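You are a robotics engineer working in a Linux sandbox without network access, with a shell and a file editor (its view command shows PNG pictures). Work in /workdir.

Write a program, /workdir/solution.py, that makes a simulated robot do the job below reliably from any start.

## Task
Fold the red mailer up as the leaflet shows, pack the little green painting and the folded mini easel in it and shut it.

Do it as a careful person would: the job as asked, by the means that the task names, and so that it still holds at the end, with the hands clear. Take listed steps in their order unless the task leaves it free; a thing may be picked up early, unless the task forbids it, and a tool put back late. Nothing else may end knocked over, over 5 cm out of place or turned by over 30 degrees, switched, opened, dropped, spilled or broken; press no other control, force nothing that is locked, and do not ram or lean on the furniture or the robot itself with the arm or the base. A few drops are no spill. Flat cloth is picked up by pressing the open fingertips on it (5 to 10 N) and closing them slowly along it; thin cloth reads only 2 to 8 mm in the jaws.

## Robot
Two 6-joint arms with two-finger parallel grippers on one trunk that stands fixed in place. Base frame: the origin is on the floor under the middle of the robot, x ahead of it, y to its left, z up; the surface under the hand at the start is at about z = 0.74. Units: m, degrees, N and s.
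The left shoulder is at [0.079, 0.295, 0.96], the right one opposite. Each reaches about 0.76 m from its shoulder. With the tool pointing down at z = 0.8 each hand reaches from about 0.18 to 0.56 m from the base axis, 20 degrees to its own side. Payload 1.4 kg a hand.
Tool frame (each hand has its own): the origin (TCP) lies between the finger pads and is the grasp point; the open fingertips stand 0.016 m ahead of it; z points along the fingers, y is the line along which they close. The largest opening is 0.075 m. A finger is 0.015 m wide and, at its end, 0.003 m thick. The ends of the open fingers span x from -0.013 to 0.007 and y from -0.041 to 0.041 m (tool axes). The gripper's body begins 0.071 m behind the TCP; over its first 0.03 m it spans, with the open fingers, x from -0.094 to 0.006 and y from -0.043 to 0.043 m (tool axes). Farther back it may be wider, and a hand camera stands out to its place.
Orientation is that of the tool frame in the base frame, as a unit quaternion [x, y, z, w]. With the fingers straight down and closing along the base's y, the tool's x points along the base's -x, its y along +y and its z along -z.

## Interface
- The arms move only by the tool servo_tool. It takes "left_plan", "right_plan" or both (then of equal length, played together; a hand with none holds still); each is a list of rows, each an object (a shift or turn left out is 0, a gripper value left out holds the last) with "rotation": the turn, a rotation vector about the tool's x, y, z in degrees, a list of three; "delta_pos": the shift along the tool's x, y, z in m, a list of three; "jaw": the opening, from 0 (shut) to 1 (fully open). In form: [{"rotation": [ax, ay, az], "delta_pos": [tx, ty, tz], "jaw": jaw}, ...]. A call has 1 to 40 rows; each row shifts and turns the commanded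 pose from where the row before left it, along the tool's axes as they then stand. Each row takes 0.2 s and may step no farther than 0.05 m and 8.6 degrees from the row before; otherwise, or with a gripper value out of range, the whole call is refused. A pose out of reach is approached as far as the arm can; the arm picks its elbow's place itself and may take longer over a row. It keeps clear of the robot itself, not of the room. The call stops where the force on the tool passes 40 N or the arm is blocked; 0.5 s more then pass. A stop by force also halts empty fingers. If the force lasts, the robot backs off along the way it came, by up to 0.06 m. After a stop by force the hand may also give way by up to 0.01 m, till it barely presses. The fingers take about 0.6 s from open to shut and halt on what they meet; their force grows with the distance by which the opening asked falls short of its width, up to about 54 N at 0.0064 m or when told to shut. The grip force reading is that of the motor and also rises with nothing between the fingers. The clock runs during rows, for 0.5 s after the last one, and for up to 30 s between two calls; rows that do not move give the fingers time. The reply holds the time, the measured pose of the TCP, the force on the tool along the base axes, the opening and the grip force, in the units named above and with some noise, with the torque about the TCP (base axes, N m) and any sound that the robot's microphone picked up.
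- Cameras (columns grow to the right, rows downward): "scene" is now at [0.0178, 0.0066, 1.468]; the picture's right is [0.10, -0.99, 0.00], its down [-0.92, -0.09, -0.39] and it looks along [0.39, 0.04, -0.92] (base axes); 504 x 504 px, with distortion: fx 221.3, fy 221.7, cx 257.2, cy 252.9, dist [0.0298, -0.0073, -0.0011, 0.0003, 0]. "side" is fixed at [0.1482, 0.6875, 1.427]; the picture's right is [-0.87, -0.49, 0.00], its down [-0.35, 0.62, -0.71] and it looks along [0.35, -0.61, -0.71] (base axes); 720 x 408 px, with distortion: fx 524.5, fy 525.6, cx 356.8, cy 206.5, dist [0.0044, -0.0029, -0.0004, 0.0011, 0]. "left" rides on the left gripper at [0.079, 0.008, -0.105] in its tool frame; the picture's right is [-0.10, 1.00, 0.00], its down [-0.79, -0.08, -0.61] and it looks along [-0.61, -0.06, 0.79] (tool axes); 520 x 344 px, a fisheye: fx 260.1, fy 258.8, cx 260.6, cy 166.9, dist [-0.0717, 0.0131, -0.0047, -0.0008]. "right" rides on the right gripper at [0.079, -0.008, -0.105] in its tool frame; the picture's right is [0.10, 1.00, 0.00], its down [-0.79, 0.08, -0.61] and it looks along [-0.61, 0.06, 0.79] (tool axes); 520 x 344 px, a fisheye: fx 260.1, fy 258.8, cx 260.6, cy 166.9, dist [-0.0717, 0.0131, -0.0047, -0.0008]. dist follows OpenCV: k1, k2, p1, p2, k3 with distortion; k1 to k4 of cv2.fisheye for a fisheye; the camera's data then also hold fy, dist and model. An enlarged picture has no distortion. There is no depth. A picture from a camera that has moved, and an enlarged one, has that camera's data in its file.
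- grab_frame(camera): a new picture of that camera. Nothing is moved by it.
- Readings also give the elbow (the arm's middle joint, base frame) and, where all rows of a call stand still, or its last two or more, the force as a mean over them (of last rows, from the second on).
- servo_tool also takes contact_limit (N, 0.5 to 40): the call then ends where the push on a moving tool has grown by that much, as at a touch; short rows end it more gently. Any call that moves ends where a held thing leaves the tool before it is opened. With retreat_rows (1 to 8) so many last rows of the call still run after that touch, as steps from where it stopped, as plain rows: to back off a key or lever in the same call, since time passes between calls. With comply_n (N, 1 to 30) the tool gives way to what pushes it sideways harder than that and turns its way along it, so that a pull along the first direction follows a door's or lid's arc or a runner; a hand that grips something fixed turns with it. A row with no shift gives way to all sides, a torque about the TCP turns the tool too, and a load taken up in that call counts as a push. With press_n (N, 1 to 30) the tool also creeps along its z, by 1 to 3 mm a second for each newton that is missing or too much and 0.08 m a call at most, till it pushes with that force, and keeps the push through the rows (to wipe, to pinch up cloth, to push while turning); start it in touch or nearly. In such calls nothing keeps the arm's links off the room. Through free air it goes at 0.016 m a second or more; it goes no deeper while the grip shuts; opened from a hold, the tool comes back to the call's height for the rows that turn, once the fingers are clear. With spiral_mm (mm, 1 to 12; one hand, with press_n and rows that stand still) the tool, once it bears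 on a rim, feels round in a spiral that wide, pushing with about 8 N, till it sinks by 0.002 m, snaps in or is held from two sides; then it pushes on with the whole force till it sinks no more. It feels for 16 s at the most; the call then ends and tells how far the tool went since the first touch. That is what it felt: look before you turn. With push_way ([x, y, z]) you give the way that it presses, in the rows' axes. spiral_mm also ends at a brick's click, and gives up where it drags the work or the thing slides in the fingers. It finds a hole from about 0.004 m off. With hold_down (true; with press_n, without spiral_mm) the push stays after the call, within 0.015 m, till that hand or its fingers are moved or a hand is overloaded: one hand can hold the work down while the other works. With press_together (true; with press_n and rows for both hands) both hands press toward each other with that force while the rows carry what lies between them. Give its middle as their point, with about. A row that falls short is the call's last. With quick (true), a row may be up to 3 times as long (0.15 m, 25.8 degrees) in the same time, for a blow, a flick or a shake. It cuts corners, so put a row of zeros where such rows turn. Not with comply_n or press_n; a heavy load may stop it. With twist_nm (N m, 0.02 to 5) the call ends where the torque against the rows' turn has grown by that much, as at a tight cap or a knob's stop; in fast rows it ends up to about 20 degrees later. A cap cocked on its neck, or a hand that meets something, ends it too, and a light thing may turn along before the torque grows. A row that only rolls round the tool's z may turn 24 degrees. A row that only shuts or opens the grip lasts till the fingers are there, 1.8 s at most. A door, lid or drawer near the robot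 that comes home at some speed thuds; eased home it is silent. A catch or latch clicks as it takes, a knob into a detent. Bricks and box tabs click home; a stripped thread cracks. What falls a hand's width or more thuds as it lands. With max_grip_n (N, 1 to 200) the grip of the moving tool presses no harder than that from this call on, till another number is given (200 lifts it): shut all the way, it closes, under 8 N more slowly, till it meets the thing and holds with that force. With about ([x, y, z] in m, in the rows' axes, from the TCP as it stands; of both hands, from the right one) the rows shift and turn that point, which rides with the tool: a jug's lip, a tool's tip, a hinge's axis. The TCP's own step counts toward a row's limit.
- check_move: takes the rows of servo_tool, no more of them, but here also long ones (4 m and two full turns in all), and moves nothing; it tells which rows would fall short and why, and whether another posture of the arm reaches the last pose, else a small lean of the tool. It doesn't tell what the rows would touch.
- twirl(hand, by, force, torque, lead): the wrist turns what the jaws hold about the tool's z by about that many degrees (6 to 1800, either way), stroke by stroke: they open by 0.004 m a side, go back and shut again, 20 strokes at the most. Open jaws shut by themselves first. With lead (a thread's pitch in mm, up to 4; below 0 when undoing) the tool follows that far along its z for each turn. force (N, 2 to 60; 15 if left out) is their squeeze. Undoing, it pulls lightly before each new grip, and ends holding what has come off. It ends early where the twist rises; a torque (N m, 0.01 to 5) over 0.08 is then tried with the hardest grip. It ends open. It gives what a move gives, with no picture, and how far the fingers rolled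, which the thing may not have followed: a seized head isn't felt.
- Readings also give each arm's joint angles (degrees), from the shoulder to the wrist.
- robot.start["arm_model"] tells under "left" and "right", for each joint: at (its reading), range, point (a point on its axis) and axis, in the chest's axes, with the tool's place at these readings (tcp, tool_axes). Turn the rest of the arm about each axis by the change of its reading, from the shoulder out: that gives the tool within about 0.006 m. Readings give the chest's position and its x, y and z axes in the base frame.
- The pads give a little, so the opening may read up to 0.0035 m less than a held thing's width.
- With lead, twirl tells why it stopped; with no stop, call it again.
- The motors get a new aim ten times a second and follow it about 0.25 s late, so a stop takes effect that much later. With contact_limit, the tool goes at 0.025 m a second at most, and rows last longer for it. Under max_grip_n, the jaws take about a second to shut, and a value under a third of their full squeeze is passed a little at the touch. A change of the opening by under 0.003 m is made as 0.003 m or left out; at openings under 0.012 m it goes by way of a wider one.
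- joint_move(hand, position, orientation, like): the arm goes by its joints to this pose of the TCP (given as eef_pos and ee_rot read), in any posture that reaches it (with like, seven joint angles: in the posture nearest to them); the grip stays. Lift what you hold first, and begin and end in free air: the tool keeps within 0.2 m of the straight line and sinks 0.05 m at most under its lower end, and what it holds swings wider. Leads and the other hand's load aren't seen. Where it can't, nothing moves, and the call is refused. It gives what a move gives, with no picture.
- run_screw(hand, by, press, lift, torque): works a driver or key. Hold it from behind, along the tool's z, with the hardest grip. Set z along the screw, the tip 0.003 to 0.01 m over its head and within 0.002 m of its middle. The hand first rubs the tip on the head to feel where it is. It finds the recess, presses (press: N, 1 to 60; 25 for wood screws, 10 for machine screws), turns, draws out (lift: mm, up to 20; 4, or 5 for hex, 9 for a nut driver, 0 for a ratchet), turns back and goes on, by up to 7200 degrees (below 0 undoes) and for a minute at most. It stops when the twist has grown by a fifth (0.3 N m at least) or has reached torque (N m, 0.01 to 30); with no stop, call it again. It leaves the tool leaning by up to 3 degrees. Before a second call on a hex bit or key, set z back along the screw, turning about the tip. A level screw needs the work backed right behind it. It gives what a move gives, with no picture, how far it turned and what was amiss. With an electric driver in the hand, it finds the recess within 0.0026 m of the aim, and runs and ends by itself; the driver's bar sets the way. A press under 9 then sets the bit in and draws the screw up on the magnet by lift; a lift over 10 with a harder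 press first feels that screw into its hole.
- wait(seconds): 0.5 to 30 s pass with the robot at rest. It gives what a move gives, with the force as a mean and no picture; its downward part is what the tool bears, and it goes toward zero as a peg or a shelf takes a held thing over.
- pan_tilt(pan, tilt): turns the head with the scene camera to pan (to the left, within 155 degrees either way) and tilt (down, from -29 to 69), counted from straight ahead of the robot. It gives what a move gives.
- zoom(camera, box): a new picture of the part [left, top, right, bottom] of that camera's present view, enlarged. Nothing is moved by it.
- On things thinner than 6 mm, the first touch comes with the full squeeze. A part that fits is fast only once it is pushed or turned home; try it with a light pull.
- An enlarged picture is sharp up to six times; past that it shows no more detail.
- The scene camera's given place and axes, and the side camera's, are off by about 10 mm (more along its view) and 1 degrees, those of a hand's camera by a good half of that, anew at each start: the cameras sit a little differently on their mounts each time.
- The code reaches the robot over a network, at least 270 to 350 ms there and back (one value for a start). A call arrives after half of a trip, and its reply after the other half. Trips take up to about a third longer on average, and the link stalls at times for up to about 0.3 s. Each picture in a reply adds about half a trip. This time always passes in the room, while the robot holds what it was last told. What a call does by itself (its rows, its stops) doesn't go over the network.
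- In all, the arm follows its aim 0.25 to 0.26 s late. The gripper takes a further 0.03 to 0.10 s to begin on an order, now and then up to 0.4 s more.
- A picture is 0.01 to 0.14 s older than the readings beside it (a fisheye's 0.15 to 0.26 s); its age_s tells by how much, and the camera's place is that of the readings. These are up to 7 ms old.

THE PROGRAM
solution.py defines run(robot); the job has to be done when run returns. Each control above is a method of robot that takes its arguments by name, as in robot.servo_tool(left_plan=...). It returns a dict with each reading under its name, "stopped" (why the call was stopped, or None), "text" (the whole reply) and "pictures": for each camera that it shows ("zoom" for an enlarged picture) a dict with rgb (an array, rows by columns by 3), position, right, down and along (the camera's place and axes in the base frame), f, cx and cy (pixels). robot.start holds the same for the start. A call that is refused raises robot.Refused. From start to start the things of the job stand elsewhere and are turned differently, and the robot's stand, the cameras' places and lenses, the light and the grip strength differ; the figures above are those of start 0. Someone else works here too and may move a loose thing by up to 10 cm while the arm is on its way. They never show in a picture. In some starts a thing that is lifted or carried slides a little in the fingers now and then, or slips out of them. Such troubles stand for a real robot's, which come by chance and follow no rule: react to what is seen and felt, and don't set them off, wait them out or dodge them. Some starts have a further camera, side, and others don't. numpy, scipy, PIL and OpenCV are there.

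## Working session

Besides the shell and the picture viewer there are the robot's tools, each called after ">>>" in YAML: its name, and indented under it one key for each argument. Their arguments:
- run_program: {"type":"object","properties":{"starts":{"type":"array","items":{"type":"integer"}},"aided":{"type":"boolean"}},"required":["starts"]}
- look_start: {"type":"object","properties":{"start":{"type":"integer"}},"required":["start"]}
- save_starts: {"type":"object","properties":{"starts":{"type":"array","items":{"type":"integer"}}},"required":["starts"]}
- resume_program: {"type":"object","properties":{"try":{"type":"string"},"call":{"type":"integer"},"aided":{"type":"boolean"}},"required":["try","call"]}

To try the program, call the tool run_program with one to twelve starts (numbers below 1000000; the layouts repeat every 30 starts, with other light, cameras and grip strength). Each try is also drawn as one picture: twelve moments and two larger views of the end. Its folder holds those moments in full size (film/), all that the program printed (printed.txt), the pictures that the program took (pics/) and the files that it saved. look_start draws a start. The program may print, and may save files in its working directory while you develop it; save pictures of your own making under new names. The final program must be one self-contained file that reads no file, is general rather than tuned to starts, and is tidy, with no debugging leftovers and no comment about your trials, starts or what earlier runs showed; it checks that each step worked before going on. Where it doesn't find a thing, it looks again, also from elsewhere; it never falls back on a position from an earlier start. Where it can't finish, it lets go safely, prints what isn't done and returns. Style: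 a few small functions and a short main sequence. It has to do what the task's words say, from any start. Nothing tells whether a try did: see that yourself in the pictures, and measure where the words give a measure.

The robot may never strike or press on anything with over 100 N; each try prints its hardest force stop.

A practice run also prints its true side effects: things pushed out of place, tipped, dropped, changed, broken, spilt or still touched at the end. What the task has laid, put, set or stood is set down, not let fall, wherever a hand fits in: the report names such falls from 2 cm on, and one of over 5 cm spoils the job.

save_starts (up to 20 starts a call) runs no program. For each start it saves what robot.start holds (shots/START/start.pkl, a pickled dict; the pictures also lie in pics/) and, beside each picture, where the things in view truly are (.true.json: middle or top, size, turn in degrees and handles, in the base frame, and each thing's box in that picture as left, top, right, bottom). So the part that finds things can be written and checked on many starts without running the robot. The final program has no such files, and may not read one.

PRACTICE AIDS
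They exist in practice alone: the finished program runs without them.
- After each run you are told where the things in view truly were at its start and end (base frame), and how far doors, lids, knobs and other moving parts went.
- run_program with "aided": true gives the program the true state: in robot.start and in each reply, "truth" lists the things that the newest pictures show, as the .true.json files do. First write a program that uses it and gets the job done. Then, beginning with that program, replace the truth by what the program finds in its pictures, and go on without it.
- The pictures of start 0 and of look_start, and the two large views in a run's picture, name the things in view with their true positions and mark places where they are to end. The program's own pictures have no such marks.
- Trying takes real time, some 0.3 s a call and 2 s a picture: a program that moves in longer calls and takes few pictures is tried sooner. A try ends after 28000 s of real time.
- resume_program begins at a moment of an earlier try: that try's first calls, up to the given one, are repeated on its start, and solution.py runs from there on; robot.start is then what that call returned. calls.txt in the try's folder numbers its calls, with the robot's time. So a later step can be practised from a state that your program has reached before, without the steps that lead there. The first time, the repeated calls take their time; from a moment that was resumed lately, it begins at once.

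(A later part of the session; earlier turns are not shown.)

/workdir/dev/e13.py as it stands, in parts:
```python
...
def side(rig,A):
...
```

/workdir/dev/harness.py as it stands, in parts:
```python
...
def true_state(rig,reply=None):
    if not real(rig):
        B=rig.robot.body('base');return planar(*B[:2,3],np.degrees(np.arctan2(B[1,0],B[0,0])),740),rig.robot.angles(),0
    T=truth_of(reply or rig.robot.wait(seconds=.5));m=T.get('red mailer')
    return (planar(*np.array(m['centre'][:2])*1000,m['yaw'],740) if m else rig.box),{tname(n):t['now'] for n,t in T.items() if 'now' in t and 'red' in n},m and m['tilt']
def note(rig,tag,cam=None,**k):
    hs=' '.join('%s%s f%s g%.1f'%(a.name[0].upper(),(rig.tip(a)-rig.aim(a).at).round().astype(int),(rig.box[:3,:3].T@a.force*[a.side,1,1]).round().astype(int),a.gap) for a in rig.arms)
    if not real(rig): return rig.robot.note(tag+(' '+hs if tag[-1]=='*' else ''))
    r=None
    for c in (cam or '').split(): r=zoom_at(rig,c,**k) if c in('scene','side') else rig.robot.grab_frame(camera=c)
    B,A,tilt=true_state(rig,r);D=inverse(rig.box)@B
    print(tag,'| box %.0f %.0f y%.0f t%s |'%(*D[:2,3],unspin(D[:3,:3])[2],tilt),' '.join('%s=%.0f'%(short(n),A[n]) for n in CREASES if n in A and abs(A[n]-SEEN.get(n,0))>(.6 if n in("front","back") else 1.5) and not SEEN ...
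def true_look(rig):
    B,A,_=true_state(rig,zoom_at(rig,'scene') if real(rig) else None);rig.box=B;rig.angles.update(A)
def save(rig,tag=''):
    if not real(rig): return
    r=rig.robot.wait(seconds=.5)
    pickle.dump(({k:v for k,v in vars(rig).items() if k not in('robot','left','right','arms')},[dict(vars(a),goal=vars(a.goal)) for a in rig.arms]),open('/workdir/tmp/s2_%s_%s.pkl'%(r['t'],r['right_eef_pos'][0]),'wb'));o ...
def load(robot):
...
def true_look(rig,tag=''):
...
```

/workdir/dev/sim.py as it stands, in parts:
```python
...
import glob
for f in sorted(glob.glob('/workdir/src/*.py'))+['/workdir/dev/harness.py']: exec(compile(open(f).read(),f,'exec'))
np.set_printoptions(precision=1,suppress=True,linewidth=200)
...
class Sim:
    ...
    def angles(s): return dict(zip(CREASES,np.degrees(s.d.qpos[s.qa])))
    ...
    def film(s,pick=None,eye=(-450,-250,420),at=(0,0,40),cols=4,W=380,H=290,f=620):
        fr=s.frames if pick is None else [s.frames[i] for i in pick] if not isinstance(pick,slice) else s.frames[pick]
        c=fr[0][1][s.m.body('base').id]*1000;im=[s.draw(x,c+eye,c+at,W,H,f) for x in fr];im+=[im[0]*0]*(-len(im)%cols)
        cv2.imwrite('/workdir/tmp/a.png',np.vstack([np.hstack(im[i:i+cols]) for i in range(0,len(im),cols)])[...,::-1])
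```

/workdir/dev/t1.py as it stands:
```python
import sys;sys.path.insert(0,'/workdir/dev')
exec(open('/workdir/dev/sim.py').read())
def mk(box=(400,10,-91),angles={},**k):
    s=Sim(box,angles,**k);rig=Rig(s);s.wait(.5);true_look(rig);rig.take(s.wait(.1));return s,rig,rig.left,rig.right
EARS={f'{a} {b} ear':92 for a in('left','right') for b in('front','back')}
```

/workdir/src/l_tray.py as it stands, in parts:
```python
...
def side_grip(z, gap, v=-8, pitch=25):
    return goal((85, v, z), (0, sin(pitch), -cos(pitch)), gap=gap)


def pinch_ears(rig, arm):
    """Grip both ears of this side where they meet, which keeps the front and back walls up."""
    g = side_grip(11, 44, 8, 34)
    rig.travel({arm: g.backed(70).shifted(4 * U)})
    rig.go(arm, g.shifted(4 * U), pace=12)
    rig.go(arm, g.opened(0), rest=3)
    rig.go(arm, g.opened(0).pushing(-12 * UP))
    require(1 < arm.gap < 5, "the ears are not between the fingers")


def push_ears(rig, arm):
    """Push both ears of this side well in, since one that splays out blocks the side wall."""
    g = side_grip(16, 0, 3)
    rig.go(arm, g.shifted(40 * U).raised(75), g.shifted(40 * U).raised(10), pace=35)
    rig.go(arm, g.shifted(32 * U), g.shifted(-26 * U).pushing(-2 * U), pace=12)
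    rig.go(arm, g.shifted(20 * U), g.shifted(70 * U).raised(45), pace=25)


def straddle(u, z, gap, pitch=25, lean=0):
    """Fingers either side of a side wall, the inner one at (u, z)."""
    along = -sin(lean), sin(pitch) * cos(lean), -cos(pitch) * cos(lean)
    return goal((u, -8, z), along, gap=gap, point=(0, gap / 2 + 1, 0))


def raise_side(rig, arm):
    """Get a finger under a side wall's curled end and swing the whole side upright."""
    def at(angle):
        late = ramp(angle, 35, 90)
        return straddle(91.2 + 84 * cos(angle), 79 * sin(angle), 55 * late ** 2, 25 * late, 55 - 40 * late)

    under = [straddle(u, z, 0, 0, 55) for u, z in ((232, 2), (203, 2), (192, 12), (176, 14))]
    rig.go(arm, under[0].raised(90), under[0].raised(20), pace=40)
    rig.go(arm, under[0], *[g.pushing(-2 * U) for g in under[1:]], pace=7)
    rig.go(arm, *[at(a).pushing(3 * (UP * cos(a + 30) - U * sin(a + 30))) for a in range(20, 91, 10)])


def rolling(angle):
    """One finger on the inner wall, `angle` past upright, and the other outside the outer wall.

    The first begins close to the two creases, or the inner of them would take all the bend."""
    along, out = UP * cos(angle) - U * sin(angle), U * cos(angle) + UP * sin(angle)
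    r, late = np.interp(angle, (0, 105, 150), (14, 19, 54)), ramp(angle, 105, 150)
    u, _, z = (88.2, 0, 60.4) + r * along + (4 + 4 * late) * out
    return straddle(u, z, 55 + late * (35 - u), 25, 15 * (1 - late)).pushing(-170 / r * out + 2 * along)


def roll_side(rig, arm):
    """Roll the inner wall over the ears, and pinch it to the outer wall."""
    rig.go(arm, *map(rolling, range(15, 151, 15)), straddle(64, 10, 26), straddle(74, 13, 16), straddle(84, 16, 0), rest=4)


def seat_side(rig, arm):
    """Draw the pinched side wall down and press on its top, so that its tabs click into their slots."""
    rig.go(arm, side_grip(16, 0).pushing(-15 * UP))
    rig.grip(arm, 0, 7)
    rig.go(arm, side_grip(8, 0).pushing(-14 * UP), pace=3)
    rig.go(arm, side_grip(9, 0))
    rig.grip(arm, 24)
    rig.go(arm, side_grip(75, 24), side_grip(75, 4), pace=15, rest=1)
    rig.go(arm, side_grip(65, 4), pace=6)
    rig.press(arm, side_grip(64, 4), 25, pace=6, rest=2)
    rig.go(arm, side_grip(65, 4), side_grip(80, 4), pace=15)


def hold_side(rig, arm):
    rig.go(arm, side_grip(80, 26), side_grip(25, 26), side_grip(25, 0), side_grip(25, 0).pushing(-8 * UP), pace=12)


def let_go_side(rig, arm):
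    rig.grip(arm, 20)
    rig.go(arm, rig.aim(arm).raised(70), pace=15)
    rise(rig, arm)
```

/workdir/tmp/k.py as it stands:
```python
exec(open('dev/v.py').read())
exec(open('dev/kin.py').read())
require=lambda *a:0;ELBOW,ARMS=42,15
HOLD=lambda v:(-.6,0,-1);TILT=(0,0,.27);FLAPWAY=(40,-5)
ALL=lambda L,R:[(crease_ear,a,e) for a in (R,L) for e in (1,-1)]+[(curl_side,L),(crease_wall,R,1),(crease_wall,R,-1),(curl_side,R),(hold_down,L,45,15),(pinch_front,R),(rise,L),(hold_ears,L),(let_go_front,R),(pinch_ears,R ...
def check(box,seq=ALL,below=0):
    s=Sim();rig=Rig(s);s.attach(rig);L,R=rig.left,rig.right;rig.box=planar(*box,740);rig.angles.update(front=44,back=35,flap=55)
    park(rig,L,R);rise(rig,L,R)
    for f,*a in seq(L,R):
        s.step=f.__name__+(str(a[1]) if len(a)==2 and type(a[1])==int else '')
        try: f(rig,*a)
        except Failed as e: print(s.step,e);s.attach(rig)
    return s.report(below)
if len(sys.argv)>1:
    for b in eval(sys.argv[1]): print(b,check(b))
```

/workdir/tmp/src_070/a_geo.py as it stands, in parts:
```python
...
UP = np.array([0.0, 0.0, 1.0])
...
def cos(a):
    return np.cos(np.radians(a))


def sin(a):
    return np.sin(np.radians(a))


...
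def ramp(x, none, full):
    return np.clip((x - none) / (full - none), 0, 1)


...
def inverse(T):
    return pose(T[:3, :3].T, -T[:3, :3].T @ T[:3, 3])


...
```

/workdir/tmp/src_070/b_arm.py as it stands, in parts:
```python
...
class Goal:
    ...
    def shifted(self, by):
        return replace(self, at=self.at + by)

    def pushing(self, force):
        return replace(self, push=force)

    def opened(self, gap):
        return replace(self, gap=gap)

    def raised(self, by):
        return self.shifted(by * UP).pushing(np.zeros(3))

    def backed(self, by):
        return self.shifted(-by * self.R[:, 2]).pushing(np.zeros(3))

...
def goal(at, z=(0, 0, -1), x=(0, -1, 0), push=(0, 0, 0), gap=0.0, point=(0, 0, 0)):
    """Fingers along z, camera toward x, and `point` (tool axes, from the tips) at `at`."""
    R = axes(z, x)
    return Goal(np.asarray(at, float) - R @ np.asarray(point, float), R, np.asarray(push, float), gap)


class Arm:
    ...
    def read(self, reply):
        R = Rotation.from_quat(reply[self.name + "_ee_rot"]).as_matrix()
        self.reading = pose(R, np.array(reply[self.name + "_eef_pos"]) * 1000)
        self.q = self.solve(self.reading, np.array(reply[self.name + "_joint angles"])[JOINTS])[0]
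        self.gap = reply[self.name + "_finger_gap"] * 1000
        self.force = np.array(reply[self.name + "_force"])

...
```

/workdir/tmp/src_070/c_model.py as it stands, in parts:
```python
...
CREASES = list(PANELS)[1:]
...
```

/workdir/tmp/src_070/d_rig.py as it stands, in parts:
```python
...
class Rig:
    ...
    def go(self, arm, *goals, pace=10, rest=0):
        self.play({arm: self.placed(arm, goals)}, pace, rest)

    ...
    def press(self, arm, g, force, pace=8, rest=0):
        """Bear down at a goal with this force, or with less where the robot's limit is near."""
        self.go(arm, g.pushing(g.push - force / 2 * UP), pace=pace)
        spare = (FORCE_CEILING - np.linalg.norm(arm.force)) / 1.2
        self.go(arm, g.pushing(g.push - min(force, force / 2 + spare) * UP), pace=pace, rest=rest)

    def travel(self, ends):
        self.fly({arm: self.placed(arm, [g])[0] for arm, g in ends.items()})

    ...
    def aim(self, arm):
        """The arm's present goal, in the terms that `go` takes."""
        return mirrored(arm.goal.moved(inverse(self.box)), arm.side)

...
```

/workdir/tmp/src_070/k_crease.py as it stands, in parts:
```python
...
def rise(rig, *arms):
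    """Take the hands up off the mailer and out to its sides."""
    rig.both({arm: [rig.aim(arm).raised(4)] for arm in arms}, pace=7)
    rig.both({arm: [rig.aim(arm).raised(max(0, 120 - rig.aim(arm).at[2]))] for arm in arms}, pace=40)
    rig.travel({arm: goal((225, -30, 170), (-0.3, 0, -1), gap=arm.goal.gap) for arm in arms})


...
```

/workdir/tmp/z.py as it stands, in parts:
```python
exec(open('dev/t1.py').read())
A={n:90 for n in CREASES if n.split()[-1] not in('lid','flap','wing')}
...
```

View /workdir/tmp/a.png

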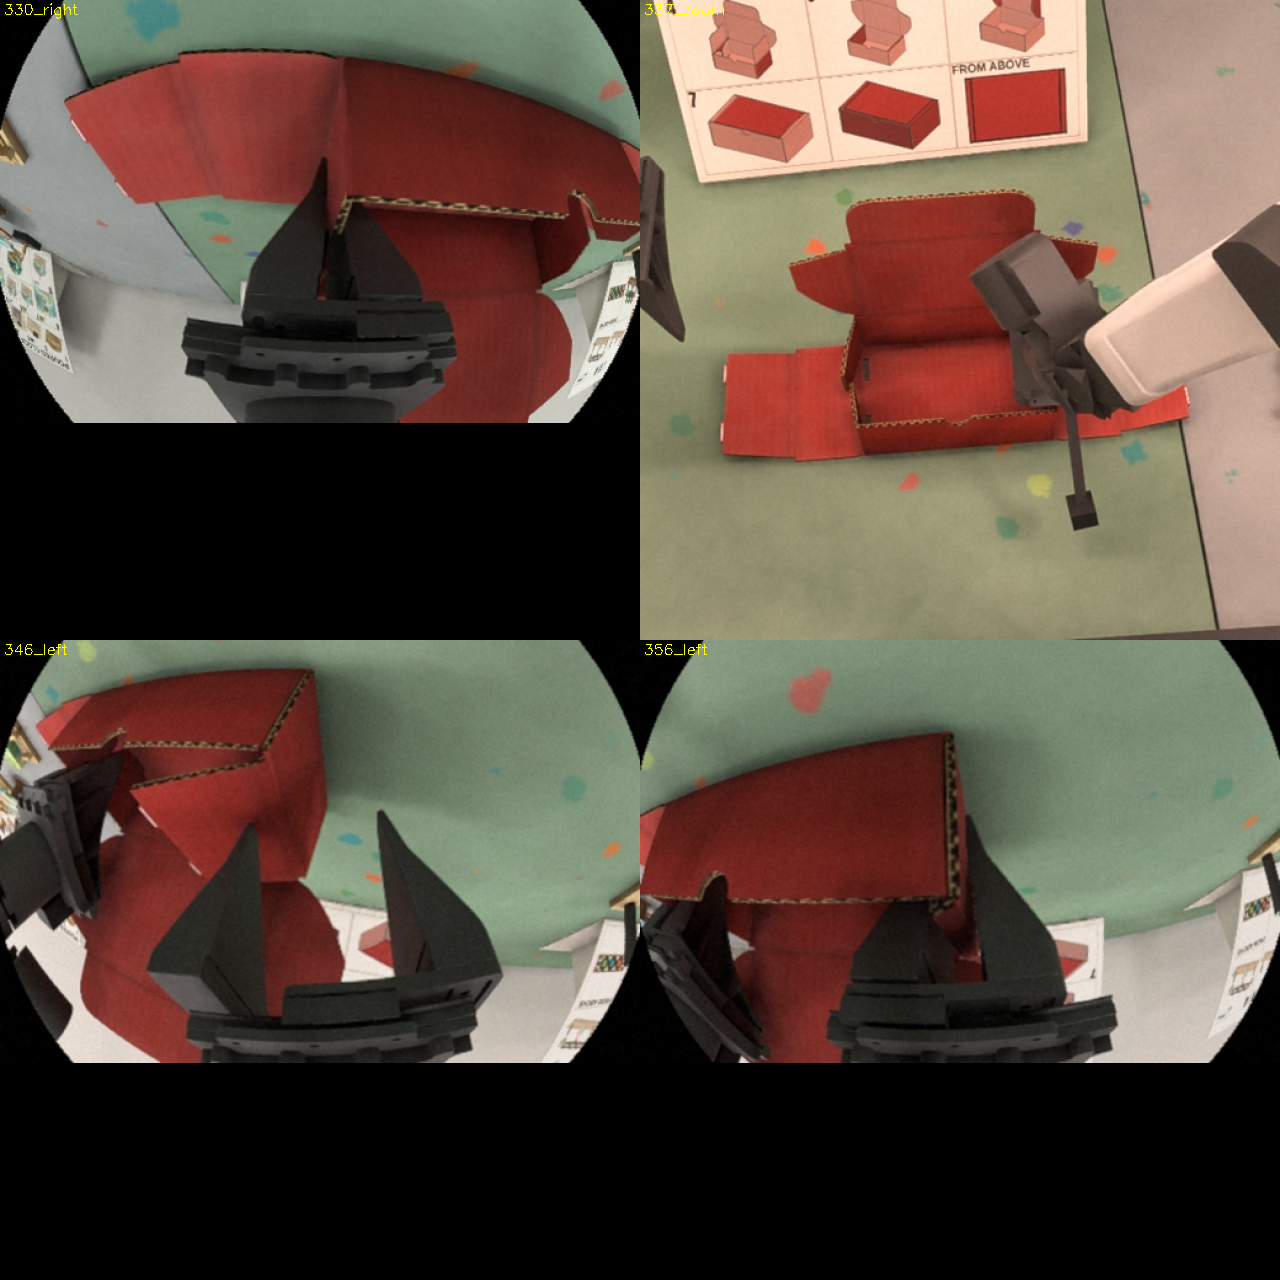

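```bash
cd /workdir; python3 - <<'E'
import re
s=open('src/l_tray.py').read()
a=s.index('def push_ears');b=s.index('def straddle')
s=s[:a]+'''def push_ears(rig, arm):
    """Push both ears of this side well in, since one that splays out blocks the side wall."""
    def at(u):
        return goal((u, 0, 24), (-cos(50), 0, -sin(50)), -UP, gap=54)

    rig.travel({arm: at(122).raised(70)})
    rig.go(arm, at(122), pace=25)
    rig.go(arm, at(58).pushing(-3 * U), pace=12, rest=2)
    rig.go(arm, at(110), at(130).raised(75), pace=25)


'''+s[b:]
s=s.replace("    rig.go(arm, under[0].raised(90), under[0].raised(20), pace=40)","    rig.travel({arm: under[0].raised(90)})\n    rig.go(arm, under[0].raised(20), pace=40)")
s=s.replace("side_grip(11, 44, 8, 34)","side_grip(11, 44, 3, 34)")
open('src/l_tray.py','w').write(s)
E
cat > tmp/t2.py <<'E'
exec(open('dev/t1.py').read());exec(open('dev/e13.py').read())
s,rig,L,R=mk(angles={**EARS,'front':44,'back':38,'left inner':11,'right inner':11},items=False)
s.My[CREASES.index('left top')]*=1.3
rise(rig,L,R)
for f,*a in [(hold_down,L,45,15),(pinch_front,R),(rise,L),(hold_ears,L),(let_go_front,R)]:
    f(rig,*a);true_look(rig)
g=rig.aim(L);g=g.pushing(g.push*UP*.8).opened(66);rig.go(L,g,pace=3,rest=1);s.note('eased')
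pinch_ears(rig,R);rise(rig,L);s.note('pinched')
s.quiet='^R'
try: side(rig,L)
except Failed as e: print(e)
s.film(slice(3,11),eye=(-450,60,120),at=(0,70,60),f=900)
E
python3 tmp/t2.py | cut -c1-260
```

```text
eased: box 401 11 -0 y-90 t0 front=86 back=90 rfe=92 rbe=92 ri=11 lfe=93 lbe=91 li=11 :: L.a0|base=27 L.a0|left_back_ear=27 L.a3|lid=2 L.b0|base=26 L.b0|left_front_ear=10 R.a0|front=87 R.a1|front=11 R.b0|front=80 R.b1|front=8
pinched: box 401 10 -0 y-90 t0 front=86 back=89 rfe=90 rbe=90 ri=11 lfe=92 lbe=92 li=11 :: L.a0|left_back_ear=22 L.b0|left_front_ear=7 R.a0|right_back_ear=32 R.a0|right_front_ear=20 R.a1|right_front_ear=15 R.a2|right_front_ear=11 R.b0|right_back_ear=31 R.b0|ri
pushed: box 401 10 -0 y-90 t0 front=86 back=89 rfe=90 rbe=90 ri=11 lfe=92 lbe=92 li=11 :: L.a0|left_back_ear=4 L.b0|left_front_ear=3
up: box 401 10 -0 y-90 t0 front=86 back=89 rfe=90 rbe=90 ri=11 lfe=92 lbe=92 lo=89 lt=3 li=17 :: L.b0|left_inner=15 L.b1|left_inner=16
d0* R[1 0 0] f[ 7 -5 17] g2.7 L[-2  1  4] f[4 3 9] g41.9: box 401 10 -0 y-90 t0 front=86 back=90 rfe=90 rbe=90 ri=11 lfe=92 lbe=92 lo=91 lt=19 li=30 :: L.b0|left_inner=10
d1* R[2 0 0] f[ 8 -4 17] g2.6 L[-1  2  7] f[15  6 11] g32.7: box 402 9 -0 y-91 t0 front=86 back=90 rfe=90 rbe=90 ri=11 lfe=92 lbe=91 lo=91 lt=18 li=42 :: L.a0|left_outer=21 L.b0|left_inner=8
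d2* R[2 0 0] f[ 8 -4 17] g2.7 L[-1  2  6] f[13 -7 12] g24.7: box 402 9 -0 y-91 t0 front=86 back=89 rfe=90 rbe=90 ri=11 lfe=92 lbe=94 lo=91 lt=18 li=63 :: L.a0|left_outer=21 L.b0|left_inner=17
d3* R[2 0 0] f[ 8 -4 17] g2.7 L[-1  2  4] f[ 9 -8 10] g19.4: box 402 9 -0 y-91 t0 front=86 back=89 rfe=90 rbe=90 ri=11 lfe=92 lbe=92 lo=91 lt=18 li=107 :: L.a0|left_outer=26 L.b0|left_inner=10
d4* R[2 0 0] f[ 8 -4 17] g2.7 L[-1  2  2] f[ 11 -10  12] g16.9: box 402 9 -0 y-91 t0 front=86 back=89 rfe=90 rbe=90 ri=11 lfe=90 lbe=92 lo=89 lt=30 li=125 :: L.a0|left_outer=25 L.b0|left_inner=14
d5* R[2 0 0] f[ 8 -4 17] g2.7 L[-2  1  2] f[ 11 -11   9] g14.6: box 402 9 -0 y-91 t0 front=86 back=89 rfe=90 rbe=90 ri=11 lfe=90 lbe=91 lo=90 lt=45 li=125 :: L.a0|left_outer=15 L.b0|left_inner=11
near* R[2 0 0] f[ 7 -4 17] g2.7 L[-2  2  2] f[-5  4  9] g9.5: box 402 9 -0 y-91 t0 front=86 back=89 rfe=90 rbe=90 ri=11 lfe=90 lbe=90 lo=90 lt=53 li=125 :: L.a0|left_outer=11 L.a1|left_outer=0 L.b0|left_inner=10
load: box 399 13 0 y-90 t0 front=86 back=90 rfe=90 rbe=90 ri=11 lfe=90 lbe=90 lo=90 lt=54 li=125 :: L.a0|left_outer=55 L.a1|left_outer=33 L.b0|left_inner=43 L.b1|left_inner=25
drag: box 399 12 -0 y-90 t0 front=87 back=90 rfe=90 rbe=90 ri=11 lfe=90 lbe=90 lo=90 lt=55 li=125 :: L.a0|left_outer=11 L.a1|left_outer=1 L.b0|left_inner=10 L.b1|left_inner=2
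load: box 398 14 1 y-89 t0 front=87 back=90 rfe=90 rbe=90 ri=11 lfe=90 lbe=90 lo=90 lt=54 li=125 :: L.a0|left_outer=54 L.a1|left_outer=38 L.b0|left_inner=38 L.b1|left_inner=23 L.b2|left_inner=15
drag: box 397 14 -0 y-89 t0 front=87 back=90 rfe=90 rbe=90 ri=11 lfe=90 lbe=90 lo=90 lt=55 li=125 :: L.a0|left_outer=23 L.a1|left_outer=3 L.b0|left_inner=14 L.b1|left_inner=6 L.b2|left_inner=3
open: box 400 14 1 y-90 t1 front=87 back=90 rfe=90 rbe=90 ri=11 lfe=92 lbe=92 lo=60 lt=30 li=78 :: L.a0|left_outer=20 L.a0|left_top=2 L.a1|left_outer=4 L.b0|left_inner=13 L.b1|left_inner=6 L.b2|left_inner=2
no click
```

```bash
cd /workdir; grep -A12 "^def rolling" runs/075*/solution.py; tail -22 runs/075*/solution.py | cut -c1-200; cat runs/075*/printed.txt | cut -c1-200; for r in 040 041 042 043; do echo == $r; grep -E "rt=[0-9]{2}" runs/${r}*/printed.txt | cut -c1-200| sed 's/lw=-2 //;s/lfe.*|/|/' | head -14; done
```

```text
def rolling(angle):
    """One finger on the inner wall, `angle` past upright, and the other outside the outer wall.

    The first slides away from the creases all the while, so that both of them bend."""
    r, late = np.interp(angle, (0, 90, 150), (15, 35, 51)), ramp(angle, 95, 135)
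    u, z = 88.2 - 6.8 * ramp(angle, 0, 90) - r * sin(angle) + 2 * cos(angle), 67 - 6.6 * ramp(angle, 0, 120) + r * cos(angle)
    g = straddle(u, z + 2 * sin(angle), 60 + late * (30 - u), 25, 15 * (1 - late))
    return g.pushing(-3 * (1 - late) * (U * cos(angle) + UP * sin(angle)))


def roll_side(rig, arm):
    """Roll the inner wall over the ears, and pinch it to the outer wall."""
    rig.go(arm, *map(rolling, range(15, 151, 15)), straddle(64, 10, 26), straddle(74, 13, 16), straddle(84, 16, 0), rest=4)
    z=rig.robot.zoom;got=[]
    class P:
        def zoom(s,**k): got.append(z(**k));return got[-1]
    rob,rig.robot=rig.robot,P();v=rig.overhead(apply(rig.box,(0,130,0)),275);rig.robot=rob
    B,A,tilt=true_state(rig,got[0]);before=rig.box,dict(rig.angles)
    if tilt is not None: rig.box=rig.W@B
    rig.angles.update(A);rig.looks=getattr(rig,'looks',0)+1
    v.rgb=v.rgb.astype('u1');pickle.dump((tag,vars(v),before,(rig.box,dict(rig.angles),tilt),[vars(a) for a in rig.arms if 0],[a.true_pose() for a in rig.arms]),open('look_%02d.pkl'%rig.looks,'wb'))
    D=inverse(before[0])@rig.box
    print(tag,'| box %.0f %.0f y%.0f t%s |'%(*D[:2,3],yaw_of(D),tilt),' '.join('%s=%.0f'%(short(n),A[n]) for n in A if abs(A[n]-before[1][n])>2.5),'| g %.1f %.1f f %.0f %.0f'%(rig.right.gap,rig.left.g
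def run(robot):
    rig=load(robot);L,R=rig.left,rig.right
    try:
        for f,*a in [(pinch_ears,R),(rise,L),(push_ears,L),(note,"pushed","scene"),(raise_side,L)]: f(rig,*a)
        note(rig,'up','scene')
        require(SEEN.get('left outer',90)>50,'not up')
        for a in range(30,151,30): rig.go(L,rolling(a-15),rolling(a));note(rig,str(a),'left')
        rig.go(L,straddle(64, 10, 26), straddle(74, 13, 16), straddle(84, 16, 0), rest=4);note(rig,'pinch','left');save(rig,'roll')
        require(L.gap>5,'gap')
        for f,*a in [(seat_side,L),(hold_side,L),(let_go_side,R),(push_ears,R),(raise_side,R),(roll_side,R),(seat_side,R),(rise,R),(let_go_side,L)]:
            f(rig,*a);note(rig,f.__name__,'scene');save(rig,f.__name__)
    except Failed as e: print('FAILED',e)
pushed | box -7 8 y-2 t0 | back=92 rfe=87 rbe=87 rt=2 ri=11 lfe=91 lbe=87 lt=2 li=10 | R[ 0  0 -1] f[ 1 -2 12] g2.0 L[ 0 -1  0] f[-1  2 -1] g0.0
up | box -7 8 y-2 t0 | lbe=89 lw=-5 lo=87 lt=9 li=18 | R[ 0  0 -1] f[-1 -1 13] g2.0 L[-3 -5  0] f[1 2 1] g59.5
30 | box -7 8 y-2 t0 | lo=90 lt=12 li=25 | R[ 0  0 -1] f[ 0 -1 12] g2.0 L[ 3 -1 -1] f[ 4 -2  2] g59.3
60 | box -7 8 y-2 t0 | lt=22 li=44 | R[ 0  0 -1] f[ 1  0 13] g2.0 L[10 -1 -2] f[ 8 -3  6] g59.2
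90 | box -7 8 y-2 t0 | front=88 lfe=93 lbe=93 lw=-3 lt=30 li=71 | R[ 0  0 -1] f[ 0 -2 15] g2.0 L[ 4  1 -1] f[ 3 -1  4] g59.7
120 | box -7 8 y-2 t0 | lt=28 li=91 | R[ 0  0 -1] f[ 0 -1 14] g2.0 L[-3  2  3] f[ 2 -2  4] g51.7
150 | box -7 8 y-2 t0 | li=121 | R[ 0  1 -1] f[ 1 -2 15] g2.0 L[1 3 3] f[ 1 -1  4] g33.5
pinch | box -6 6 y0 t0 | rfe=89 rbe=89 lfe=90 lbe=90 lt=56 li=124 | R[ 0  1 -1] f[ 1 -1 14] g2.0 L[1 0 0] f[-2  2 -4] g8.2
seat_side | box -7 6 y0 t0 | lw=-2 lo=52 lt=33 li=71 | R[-1  1 -1] f[ 0 -1 13] g2.0 L[-2  0  1] f[ 0  0 -1] g4.3
   >> stopped in row 7 (left hand): the force on the tool passed its limit at 55 N (the readings are from after the stop); the commanded pose is now the measured one
FAILED stopped in row 7 (left hand): the force on the tool passed its limit at 55 N (the readings are from after the stop); the commanded pose is now the measured one
== 040
g0 | box 0 0 y0 t0 | front=89 back=91 rfe=90 rbe=90 ro=90 rt=70 ri=110 | R[-1  1  2] f[0 2 1] g8.4 L[ 3  1 -6] f[-1  1 18] g62.1
open | box 0 0 y0 t0 | front=89 back=91 rfe=90 rbe=90 ro=89 rt=70 ri=95 | R[-3  2  2] f[-1  1  1] g22.2 L[ 3  1 -6] f[-1  1 17] g62.1
free | box -1 -2 y1 t0 | rfe=90 ro=50 rt=49 ri=60 | R[0 0 1] f[0 0 0] g22.1 L[-2  3  0] f[ 0 -3  0] g62.3
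== 041
== 042
160 | box 0 0 y0 t0 | front=89 back=91 rfe=92 rbe=93 ro=90 rt=98 ri=59 | R[0 4 1] f[0 0 3] g25.7 L[ 3  2 -6] f[-1  1 18] g62.1
g20 | box 0 0 y0 t0 | front=89 back=91 rfe=92 rbe=93 ro=90 rt=97 ri=63 | R[1 4 0] f[ 0  0 10] g23.5 L[ 3  2 -6] f[-3  2 18] g62.1
g16 | box 0 0 y0 t0 | front=89 back=91 rfe=92 rbe=93 ro=90 rt=96 ri=64 | R[1 4 0] f[ 1 -1  8] g23.4 L[ 3  2 -6] f[-1  2 17] g62.1
g12 | box 0 0 y0 t0 | front=89 back=91 rfe=92 rbe=93 ro=90 rt=96 ri=64 | R[1 4 0] f[0 0 8] g23.2 L[ 3  2 -6] f[ 0  1 17] g62.1
g0 | box 0 0 y0 t0 | front=89 back=91 rfe=92 rbe=93 ro=90 rt=95 ri=65 | R[1 4 0] f[ 0 -1  7] g23.2 L[ 3  2 -6] f[-1  2 17] g62.1
P10 | box 0 0 y0 t0 | front=89 back=91 rfe=90 rbe=90 ro=89 rt=93 ri=69 | R[-4  3  0] f[-1  1 10] g21.7 L[ 3  1 -6] f[-1  1 18] g62.1
P20 | box 0 0 y0 t0 | front=89 back=91 rfe=90 rbe=90 ro=89 rt=93 ri=70 | R[-3  1 -2] f[ 0 -2 15] g21.5 L[ 3  1 -6] f[-1  2 16] g62.1
P30 | box 0 0 y0 t0 | front=89 back=91 rfe=90 rbe=90 ro=89 rt=92 ri=70 | R[-1 -2 -5] f[ 0  0 24] g21.6 L[ 3  1 -6] f[-1  2 17] g62.1
open | box 0 0 y0 t0 | front=89 back=91 rfe=90 rbe=90 ro=89 rt=90 ri=74 | R[-5  4  2] f[-1  1  0] g20.9 L[ 3  1 -6] f[ 0  0 19] g62.1
== 043
shut | box 0 0 y0 t0 | front=89 back=91 rfe=93 rbe=94 ro=90 rt=74 ri=96 | R[-2  3  6] f[ 4 -3 14] g13.5 L[ 3  2 -6] f[-1  2 17] g62.1
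light | box 0 0 y0 t0 | front=89 back=91 rfe=93 rbe=93 ro=90 rt=73 ri=98 | R[-2  3  6] f[ 2 -3 11] g13.2 L[ 3  2 -6] f[-1  1 18] g62.1
P10 | box 0 0 y0 t0 | front=89 back=91 rfe=93 rbe=93 ro=90 rt=73 ri=98 | R[-2  2  5] f[ 1 -3 21] g13.2 L[ 3  2 -6] f[-2  4 17] g62.1
P20 | box 0 0 y0 t0 | front=89 back=91 rfe=92 rbe=93 ro=90 rt=72 ri=99 | R[-1  2  0] f[ 1 -2 20] g13.8 L[ 3  2 -6] f[-1  1 20] g62.1
P30 | box 0 0 y0 t0 | front=89 back=91 rfe=92 rbe=93 ro=90 rt=72 ri=99 | R[ 1 -1 -4] f[-1  0 22] g14.1 L[ 3  2 -6] f[-2  1 18] g62.1
open | box 0 0 y0 t0 | front=89 back=91 rfe=90 rbe=90 ro=89 rt=74 ri=93 | R[-3  2  0] f[-2  0  1] g20.0 L[ 3  1 -6] f[ 1  0 18] g62.1
```

```bash
cd /workdir; for r in 03{5,6,7,8,9} 041; do echo == $r; grep -E "rt=[0-9]{2}" runs/${r}*/printed.txt | cut -c1-200| sed 's/lw=-2 //;s/lfe.*|/|/;s/ L\[.*//' | head -14; done; grep -B2 -A22 "^def run" runs/042*/solution.py | cut -c1-220
```

```text
== 035
== 036
arc | box 0 0 y0 t0 | front=44 back=35 rfe=95 rbe=95 rt=16 ri=32 | R[ 1  0 -1] f[5 1 4] g0.0
== 037
arc | box 0 0 y0 t0 | front=44 back=35 rfe=95 rbe=95 rt=16 ri=32 | R[ 1  0 -1] f[ 7 -2  4] g0.0
up | box -1 -1 y0 t0 | front=89 back=83 rfe=95 ro=69 rt=15 ri=30 | R[ 1  0 -1] f[ 2 -2  1] g50.3
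== 038
up | box 0 -1 y0 t0 | front=89 back=91 rfe=95 ro=72 rt=14 ri=28 | R[0 0 0] f[ 2 -2  1] g49.9
o60 | box 0 0 y0 t0 | back=91 rfe=95 rbe=95 ro=91 rt=31 ri=35 | R[6 2 0] f[ 4 -3  1] g49.8
o120 | box 0 0 y0 t0 | front=89 back=91 rfe=95 rbe=95 ro=90 rt=89 ri=32 | R[2 2 0] f[ 0 -1  3] g50.0
deep | box 0 0 y0 t0 | front=89 back=91 rfe=95 rbe=95 ro=90 rt=99 ri=36 | R[0 2 0] f[-1  0  3] g47.1
== 039
deep | box 0 0 y0 t0 | front=89 back=91 rfe=94 rbe=95 ro=90 rt=99 ri=36 | R[-1  2  0] f[1 0 3] g47.1
== 041
    r=rig.take(rig.robot.servo_tool(**{arm.name+'_plan':[{'jaw':gap/75}]},**k));arm.goal=replace(arm.goal,gap=gap)
    print('   ',r['stopped'],r[arm.name+'_grip_force'],[l for l in r['text'].split('\n') if ':' not in l[:30] or 'click' in l])
def run(robot):
    rig=load(robot);L,R=rig.left,rig.right;look(rig)
    def over(f):
        r=np.interp(f,(0,45,90,180),(42,34,34,44));u=88.2-6.8*min(f,90)/90-r*sin(f)+3*cos(f)
        return straddle((u,60.4+r*cos(f)+3*sin(f)),50 if f<=90 else 90-u)
    def go(*g,**k):
        gl=L.goal
        try: rig.go(R,*g,**k)
        except Failed as e:
            print(e)
            try: rig.play({L:[gl]},20)
            except Failed as e: print(e)
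    go(*[over(f) for f in range(15,91,15)],*[over(f) for f in range(100,161,10)],pace=12);note(rig,'160')
    for g in (20,16,12.5,0): jaw(rig,R,g,max_grip_n=12);note(rig,'g%d'%g)
    g=rig.aim(R);g.at[0]=85
    for P in (10,20,30): go(replace(g,push=-P*UP));note(rig,'P%d'%P)
    zoom_at(rig,'side',(80,0,10),60)
    go(g);jaw(rig,R,20,max_grip_n=200);note(rig,'open');zoom_at(rig,'side',(80,0,10),60)
```

```bash
cd /workdir; python3 - <<'E'
s=open('src/l_tray.py').read()
a=s.index('def raise_side');b=s.index('def seat_side')
s=s[:a]+'''def raise_side(rig, arm):
    """Get a finger under a side wall's curled end and swing the whole side upright."""
    def at(angle):
        late = ramp(angle, 35, 90)
        r = 81 + 19 * late
        return straddle(92 + r * cos(angle), r * sin(angle), 50 * late ** 2, 25 * late, 55 - 50 * late)

    under = [straddle(u, z, 0, 0, 55) for u, z in ((232, 2), (203, 2), (192, 12), (176, 14))]
    rig.travel({arm: under[0].raised(90)})
    rig.go(arm, under[0].raised(20), pace=40)
    rig.go(arm, under[0], *[g.pushing(-2 * U) for g in under[1:]], pace=7)
    rig.go(arm, *[at(a).pushing(2 * (UP * cos(a + 20) - U * sin(a + 20))) for a in range(20, 91, 10)])


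def rolling(angle):
    """One finger on the inner wall, `angle` past upright, and the other outside the outer wall."""
    r = np.interp(angle, (0, 45, 90, 150), (40, 38, 40, 51))
    u = 88.2 - 6.8 * ramp(angle, 0, 90) - r * sin(angle) + 3 * cos(angle)
    return straddle(u, 60.4 + r * cos(angle) + 3 * sin(angle), 50 if angle <= 90 else 90 - u)


def roll_side(rig, arm):
    """Roll the inner wall over the ears, and pinch it to the outer wall."""
    rig.go(arm, *map(rolling, range(15, 151, 15)), straddle(64, 10, 26), straddle(74, 13, 16), straddle(84, 16, 0), rest=4)


'''+s[b:]
open('src/l_tray.py','w').write(s)
E
cat > dev/e13.py <<'E'
def side(rig,A):
    c=A.name;push_ears(rig,A);note(rig,'pushed',c);raise_side(rig,A);note(rig,'up',c);rig.heard=''
    for a in (60,105,150):
        rig.go(A,*map(rolling,range(a-45 if a==60 else a-30,a+1,15)),pace=12);note(rig,'%d*'%a,c)
    rig.go(A,straddle(64, 10, 26), straddle(74, 13, 16), straddle(84, 16, 0), rest=4);note(rig,'pinch*',c);save(rig,'pinch')
    for grip,F in ((7,14),(3,14),(14,24)):
        if 'click' in rig.heard: break
        rig.go(A, side_grip(17, 0).pushing(-F * UP));rig.grip(A, 0, grip);note(rig,'light',c)
        rig.go(A, side_grip(14, 0).pushing(-F * UP), pace=3);note(rig,'drag',c)
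        rig.go(A,side_grip(14,0));rig.grip(A,12);note(rig,'g12',c);rig.go(A,side_grip(20,12));rig.grip(A,0)
    rig.grip(A,24);rig.go(A,side_grip(75,24));note(rig,'open',c)
    require('click' in rig.heard,'no click')
    rig.go(A, side_grip(75, 4), pace=15, rest=1)
    rig.go(A, side_grip(65, 4), pace=6)
    rig.press(A, side_grip(64, 4), 25, pace=6, rest=2);note(rig,'pressed',c)
    rig.go(A, side_grip(65, 4), side_grip(80, 4), pace=15)
def run(robot):
    rig=load(robot);L,R=rig.left,rig.right
    try:
        true_look(rig)
        g=rig.aim(L).shifted(-4*U);g=g.pushing(g.push*UP*.85).opened(66)
        rig.go(L,g,pace=3,rest=1);note(rig,'eased','scene')
        rig.travel({R: side_grip(11,44,-8,34).backed(70).shifted(4 * U)})
        for v in (-8,-4,0,8,12):
            p=side_grip(12,30,v,34);rig.go(R,p);rig.grip(R,0);rig.grip(L,73);note(rig,'v%d'%v,'right');rig.grip(L,66);rig.grip(R,30)
        note(rig,'after','right')
        p=side_grip(12,30,3,34);rig.go(R,p);rig.grip(R,0);rig.go(R,p.opened(0).pushing(-12*UP));rise(rig,L);true_look(rig);save(rig,'ears')
        require(rig.angles['front']>80 and rig.angles['back']>80,'fell')
        side(rig,L);hold_side(rig,L);let_go_side(rig,R);true_look(rig);side(rig,R);rise(rig,R);let_go_side(rig,L);true_look(rig);save(rig,'tray')
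    except Failed as e: print('FAILED',e)
E
python3 tmp/t2.py | cut -c1-230 | sed -n 3,9p; cat tmp/k.py | tail -12; ./mk2 dev/e13.py
```

```text
pushed: box 401 10 -0 y-90 t0 front=86 back=89 rfe=90 rbe=90 ri=11 lfe=92 lbe=92 li=11 :: L.a0|left_back_ear=4 L.b0|left_front_ear=3
up: box 401 10 -0 y-90 t0 front=86 back=89 rfe=90 rbe=90 ri=11 lfe=92 lbe=92 lo=82 lt=3 li=19 :: L.b0|left_inner=10 L.b1|left_inner=12
60* R[0 0 0] f[ 6 -6 16] g2.7 L[6 0 1] f[ 12 -10   4] g49.9: box 401 10 -0 y-90 t0 front=86 back=89 rfe=90 rbe=90 ri=11 lfe=92 lbe=92 lo=91 lt=10 li=57 :: L.b0|left_inner=4
105* R[0 0 0] f[ 6 -6 16] g2.7 L[1 1 2] f[-1  2  9] g50.6: box 401 10 -0 y-90 t0 front=86 back=89 rfe=90 rbe=90 ri=11 lfe=92 lbe=92 lo=91 lt=9 li=102 :: L.b0|left_inner=5
150* R[0 0 0] f[ 3 -5 16] g2.7 L[-1  3  5] f[-3 -1 17] g42.5: box 402 10 -0 y-91 t0 front=86 back=89 rfe=90 rbe=90 ri=11 lfe=89 lbe=92 lo=87 lt=13 li=126 :: L.a0|left_outer=69 L.a0|left_top=31 L.a1|left_outer=33 L.a1|left_top=90 L
pinch* R[-2  0  0] f[ 3 -3 16] g2.7 L[ 2  1 -1] f[-7 10 -9] g8.2: box 401 13 1 y-90 t1 front=86 back=89 rfe=90 rbe=90 ri=11 lfe=90 lbe=90 lo=90 lt=55 li=125 :: L.a0|left_outer=77 L.a0|left_top=61 L.a1|left_outer=82 L.a1|left_top=2
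light: box 400 12 0 y-90 t0 front=86 back=89 rfe=90 rbe=90 ri=11 lfe=90 lbe=90 lo=90 lt=54 li=125 :: L.a0|left_outer=63 L.a1|left_outer=28 L.b0|left_inner=30 L.b1|left_inner=24 L.b2|left_inner=14
HOLD=lambda v:(-.6,0,-1);TILT=(0,0,.27);FLAPWAY=(40,-5)
ALL=lambda L,R:[(crease_ear,a,e) for a in (R,L) for e in (1,-1)]+[(curl_side,L),(crease_wall,R,1),(crease_wall,R,-1),(curl_side,R),(hold_down,L,45,15),(pinch_front,R),(rise,L),(hold_ears,L),(let_go_front,R),(pinch_ears,R),(rise,L),(raise_side,L),(roll_side,L),(seat_side,L),(hold_side,L),(let_go_side,R),(raise_side,R),(roll_side,R),(seat_side,R),(rise,R),(let_go_side,L),(hold_lid,L),(crease_wing,R),(let_go_lid,L),(crease_wing,L),(let_go_wing,R),(crease_flap,R),(hold_top,R),(let_go_wing,L),(tuck,L)]
def check(box,seq=ALL,below=0):
    s=Sim();rig=Rig(s);s.attach(rig);L,R=rig.left,rig.right;rig.box=planar(*box,740);rig.angles.update(front=44,back=35,flap=55)
    park(rig,L,R);rise(rig,L,R)
    for f,*a in seq(L,R):
        s.step=f.__name__+(str(a[1]) if len(a)==2 and type(a[1])==int else '')
        try: f(rig,*a)
        except Failed as e: print(s.step,e);s.attach(rig)
    return s.report(below)
if len(sys.argv)>1:
    for b in eval(sys.argv[1]): print(b,check(b))
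```

>>> resume_program:
  try: "070_start5"
  call: 275
  aided: true

```text
start 5: the program ran to its end; ended at 693 s after 44 calls; force stops 0; side effects: mailer right front ear is still touched; mailer right back ear is still touched; picture: runs/082_start5/film.png
truly, at the start (base frame, m): red mailer middle [0.384, 0.215, 0.741], turned -75.0 degrees; little green painting middle [0.294, -0.011, 0.748], turned -44.0 degrees; red mailer inside top [0.388, 0.216, 0.743], turned -75.0 degrees; folded mini easel middle [0.467, -0.094, 0.749], turned -11.0 degrees; red mailer front wall middle [0.302, 0.192, 0.741], turned to 0.0 degrees (shut 90.0, open 0.0); red mailer left front ear middle [0.274, 0.299, 0.741], turned to -0.0 degrees (shut 90.0, open 0.0); red mailer left outer wall middle [0.353, 0.329, 0.741], turned to -0.0 degrees (shut 90.0, open 0.0); red mailer right front ear middle [0.332, 0.087, 0.741], turned to -0.0 degrees (shut 90.0, open 0.0); red mailer left wall top middle [0.344, 0.361, 0.741], turned to 0.0 degrees (shut 90.0, open 0.0); red mailer back wall middle [0.468, 0.238, 0.741], turned to -0.0 degrees (shut 90.0, open 0.0); red mailer right outer wall middle [0.416, 0.101, 0.741], turned to -0.0 degrees (shut 90.0, open 0.0); red mailer left back ear middle [0.437, 0.344, 0.741], turned to 0.0 degrees (shut 90.0, open 0.0); red mailer left inner wall middle [0.336, 0.392, 0.741], turned to 0.0 degrees (shut 90.0, open 0.0); red mailer right wall top middle [0.424, 0.07, 0.741], turned to 0.0 degrees (shut 90.0, open 0.0); red mailer right back ear middle [0.495, 0.132, 0.741], turned to 0.0 degrees (shut 90.0, open 0.0); poured clock face middle [0.565, -0.585, 0.788], turned -90.0 degrees
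truly, at the end (base frame, m): red mailer middle [0.422, 0.008, 0.741], turned -88.0 degrees; little green painting middle [0.41, -0.409, 0.748], turned -108.0 degrees; red mailer inside top [0.426, 0.009, 0.743], turned -88.0 degrees; folded mini easel middle [0.402, -0.32, 0.749], turned -94.0 degrees; red mailer right outer wall middle [0.425, -0.109, 0.742], turned to 0.0 degrees (shut 90.0, open 0.0); red mailer right back ear middle [0.456, -0.077, 0.77], turned to 87.0 degrees (shut 90.0, open 0.0); red mailer right front ear middle [0.369, -0.079, 0.779], turned to 86.9 degrees (shut 90.0, open 0.0); red mailer right wall top middle [0.426, -0.142, 0.742], turned to 1.6 degrees (shut 90.0, open 0.0); red mailer right inner wall middle [0.427, -0.174, 0.748], turned to 10.9 degrees (shut 90.0, open 0.0); red mailer front wall middle [0.347, 0.006, 0.764], turned to 50.7 degrees (shut 90.0, open 0.0); red mailer back wall middle [0.479, 0.01, 0.771], turned to 88.4 degrees (shut 90.0, open 0.0); red mailer right lid wing middle [0.484, -0.089, 0.856], turned to 0.1 degrees (shut 90.0, open 0.0); red mailer lid middle [0.482, 0.01, 0.855], turned to -0.4 degrees (shut 90.0, open 0.0); red mailer left lid wing middle [0.479, 0.109, 0.856], turned to -1.3 degrees (shut 90.0, open 0.0); red mailer left back ear middle [0.452, 0.098, 0.77], turned to 81.5 degrees (shut 90.0, open 0.0); red mailer left front ear middle [0.363, 0.098, 0.779], turned to 75.2 degrees (shut 90.0, open 0.0)
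truly, parts that move: red mailer front wall turns from 90 (shut) to 0 (open) degrees: 0 at the start, 0 to 88.7 on the way, 50.7 at the end; red mailer left front ear turns from 90 (shut) to 0 (open) degrees: -0 at the start, -0 to 95.1 on the way, 75.2 at the end; red mailer left outer wall turns from 90 (shut) to 0 (open) degrees: -0 at the start, -0 to 0.6 on the way, 0.5 at the end; red mailer right front ear turns from 90 (shut) to 0 (open) degrees: -0 at the start, -0 to 91.6 on the way, 86.9 at the end; red mailer left wall top turns from 90 (shut) to 0 (open) degrees: 0 at the start, 0 to 2.1 on the way, 2.1 at the end; red mailer back wall turns from 90 (shut) to 0 (open) degrees: -0 at the start, -0 to 91.9 on the way, 88.4 at the end; red mailer right outer wall turns from 90 (shut) to 0 (open) degrees: -0 at the start, -0 to 0.1 on the way, 0 at the end; red mailer left back ear turns from 90 (shut) to 0 (open) degrees: 0 at the start, 0 to 95.9 on the way, 81.5 at the end
 | box 0 0 y-0 t0 |  | g 12.6 61.5 f 0 0
eased | box -5 3 y1 t0 | front=87 back=90 rfe=75 rbe=91 lfe=94 lbe=89 lt=2 li=10 | R[0 1 0] f[ 0 -2 -1] g12.6 L[ 3  0 -6] f[ 3 -2 19] g64.4
v-8 | box -5 3 y1 t0 | back=84 rfe=90 rt=2 ri=11 lfe=91 lbe=94 | R[0 0 0] f[ 1 -2  1] g2.0 L[ 2  2 -5] f[ 0 -3 15] g73.3
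v-4 | box -5 3 y1 t0 | front=57 lfe=79 | R[-1  2  2] f[ 2 -1  3] g0.7 L[ 2  4 -5] f[ 0 -2 16] g72.9
v0 | box -5 4 y1 t0 | front=55 back=83 lbe=96 | R[0 0 1] f[ 1 -1  3] g0.3 L[ 1  4 -6] f[ 0 -3 15] g72.9
v8 | box -6 5 y1 t0 | back=87 lfe=76 | R[-1  0  0] f[ 1 -1  1] g2.0 L[ 2  4 -6] f[-1 -1 16] g72.8
v12 | box -6 6 y1 t0 |  | R[-2  0  0] f[ 1 -2  2] g2.0 L[ 3  4 -7] f[ 1 -3 15] g72.4
after | box -6 5 y1 t0 | back=88 lbe=94 | R[-2  0  0] f[ 1 -1  1] g30.1 L[ 3  6 -7] f[-1 -2 15] g65.5
 | box 0 2 y1 t0 | rbe=87 rfe=87 front=51 back=88 lfe=75 | g 1.0 65.6 f 6 20
FAILED fell
```

```bash
cd /workdir; python3 - <<'E'
s=open('dev/e13.py').read()
a=s.index('def run')
s=s[:a]+'''def run(robot):
    rig=load(robot);L,R=rig.left,rig.right
    try:
        g=rig.aim(L).shifted(-4*U);g=g.pushing(g.push*UP*.9).opened(66)
        rig.go(L,g,pace=3,rest=1);note(rig,'eased','scene')
        side(rig,R);hold_side(rig,R);rise(rig,L);true_look(rig);side(rig,L);rise(rig,L);let_go_side(rig,R);true_look(rig);save(rig,'tray')
    except Failed as e: print('FAILED',e)
'''
open('dev/e13.py','w').write(s)
s=open('dev/harness.py').read()
s=s.replace("B,A,tilt=true_state(rig,r);D=inverse(rig.box)@B","B,A,tilt=true_state(rig,r);D=inverse(rig.box)@(getattr(rig,'W',np.eye(4)) if tilt is not None else np.eye(4))@B")
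open('dev/harness.py','w').write(s)
E
./mk2 dev/e13.py
```

```text
(no output)
```

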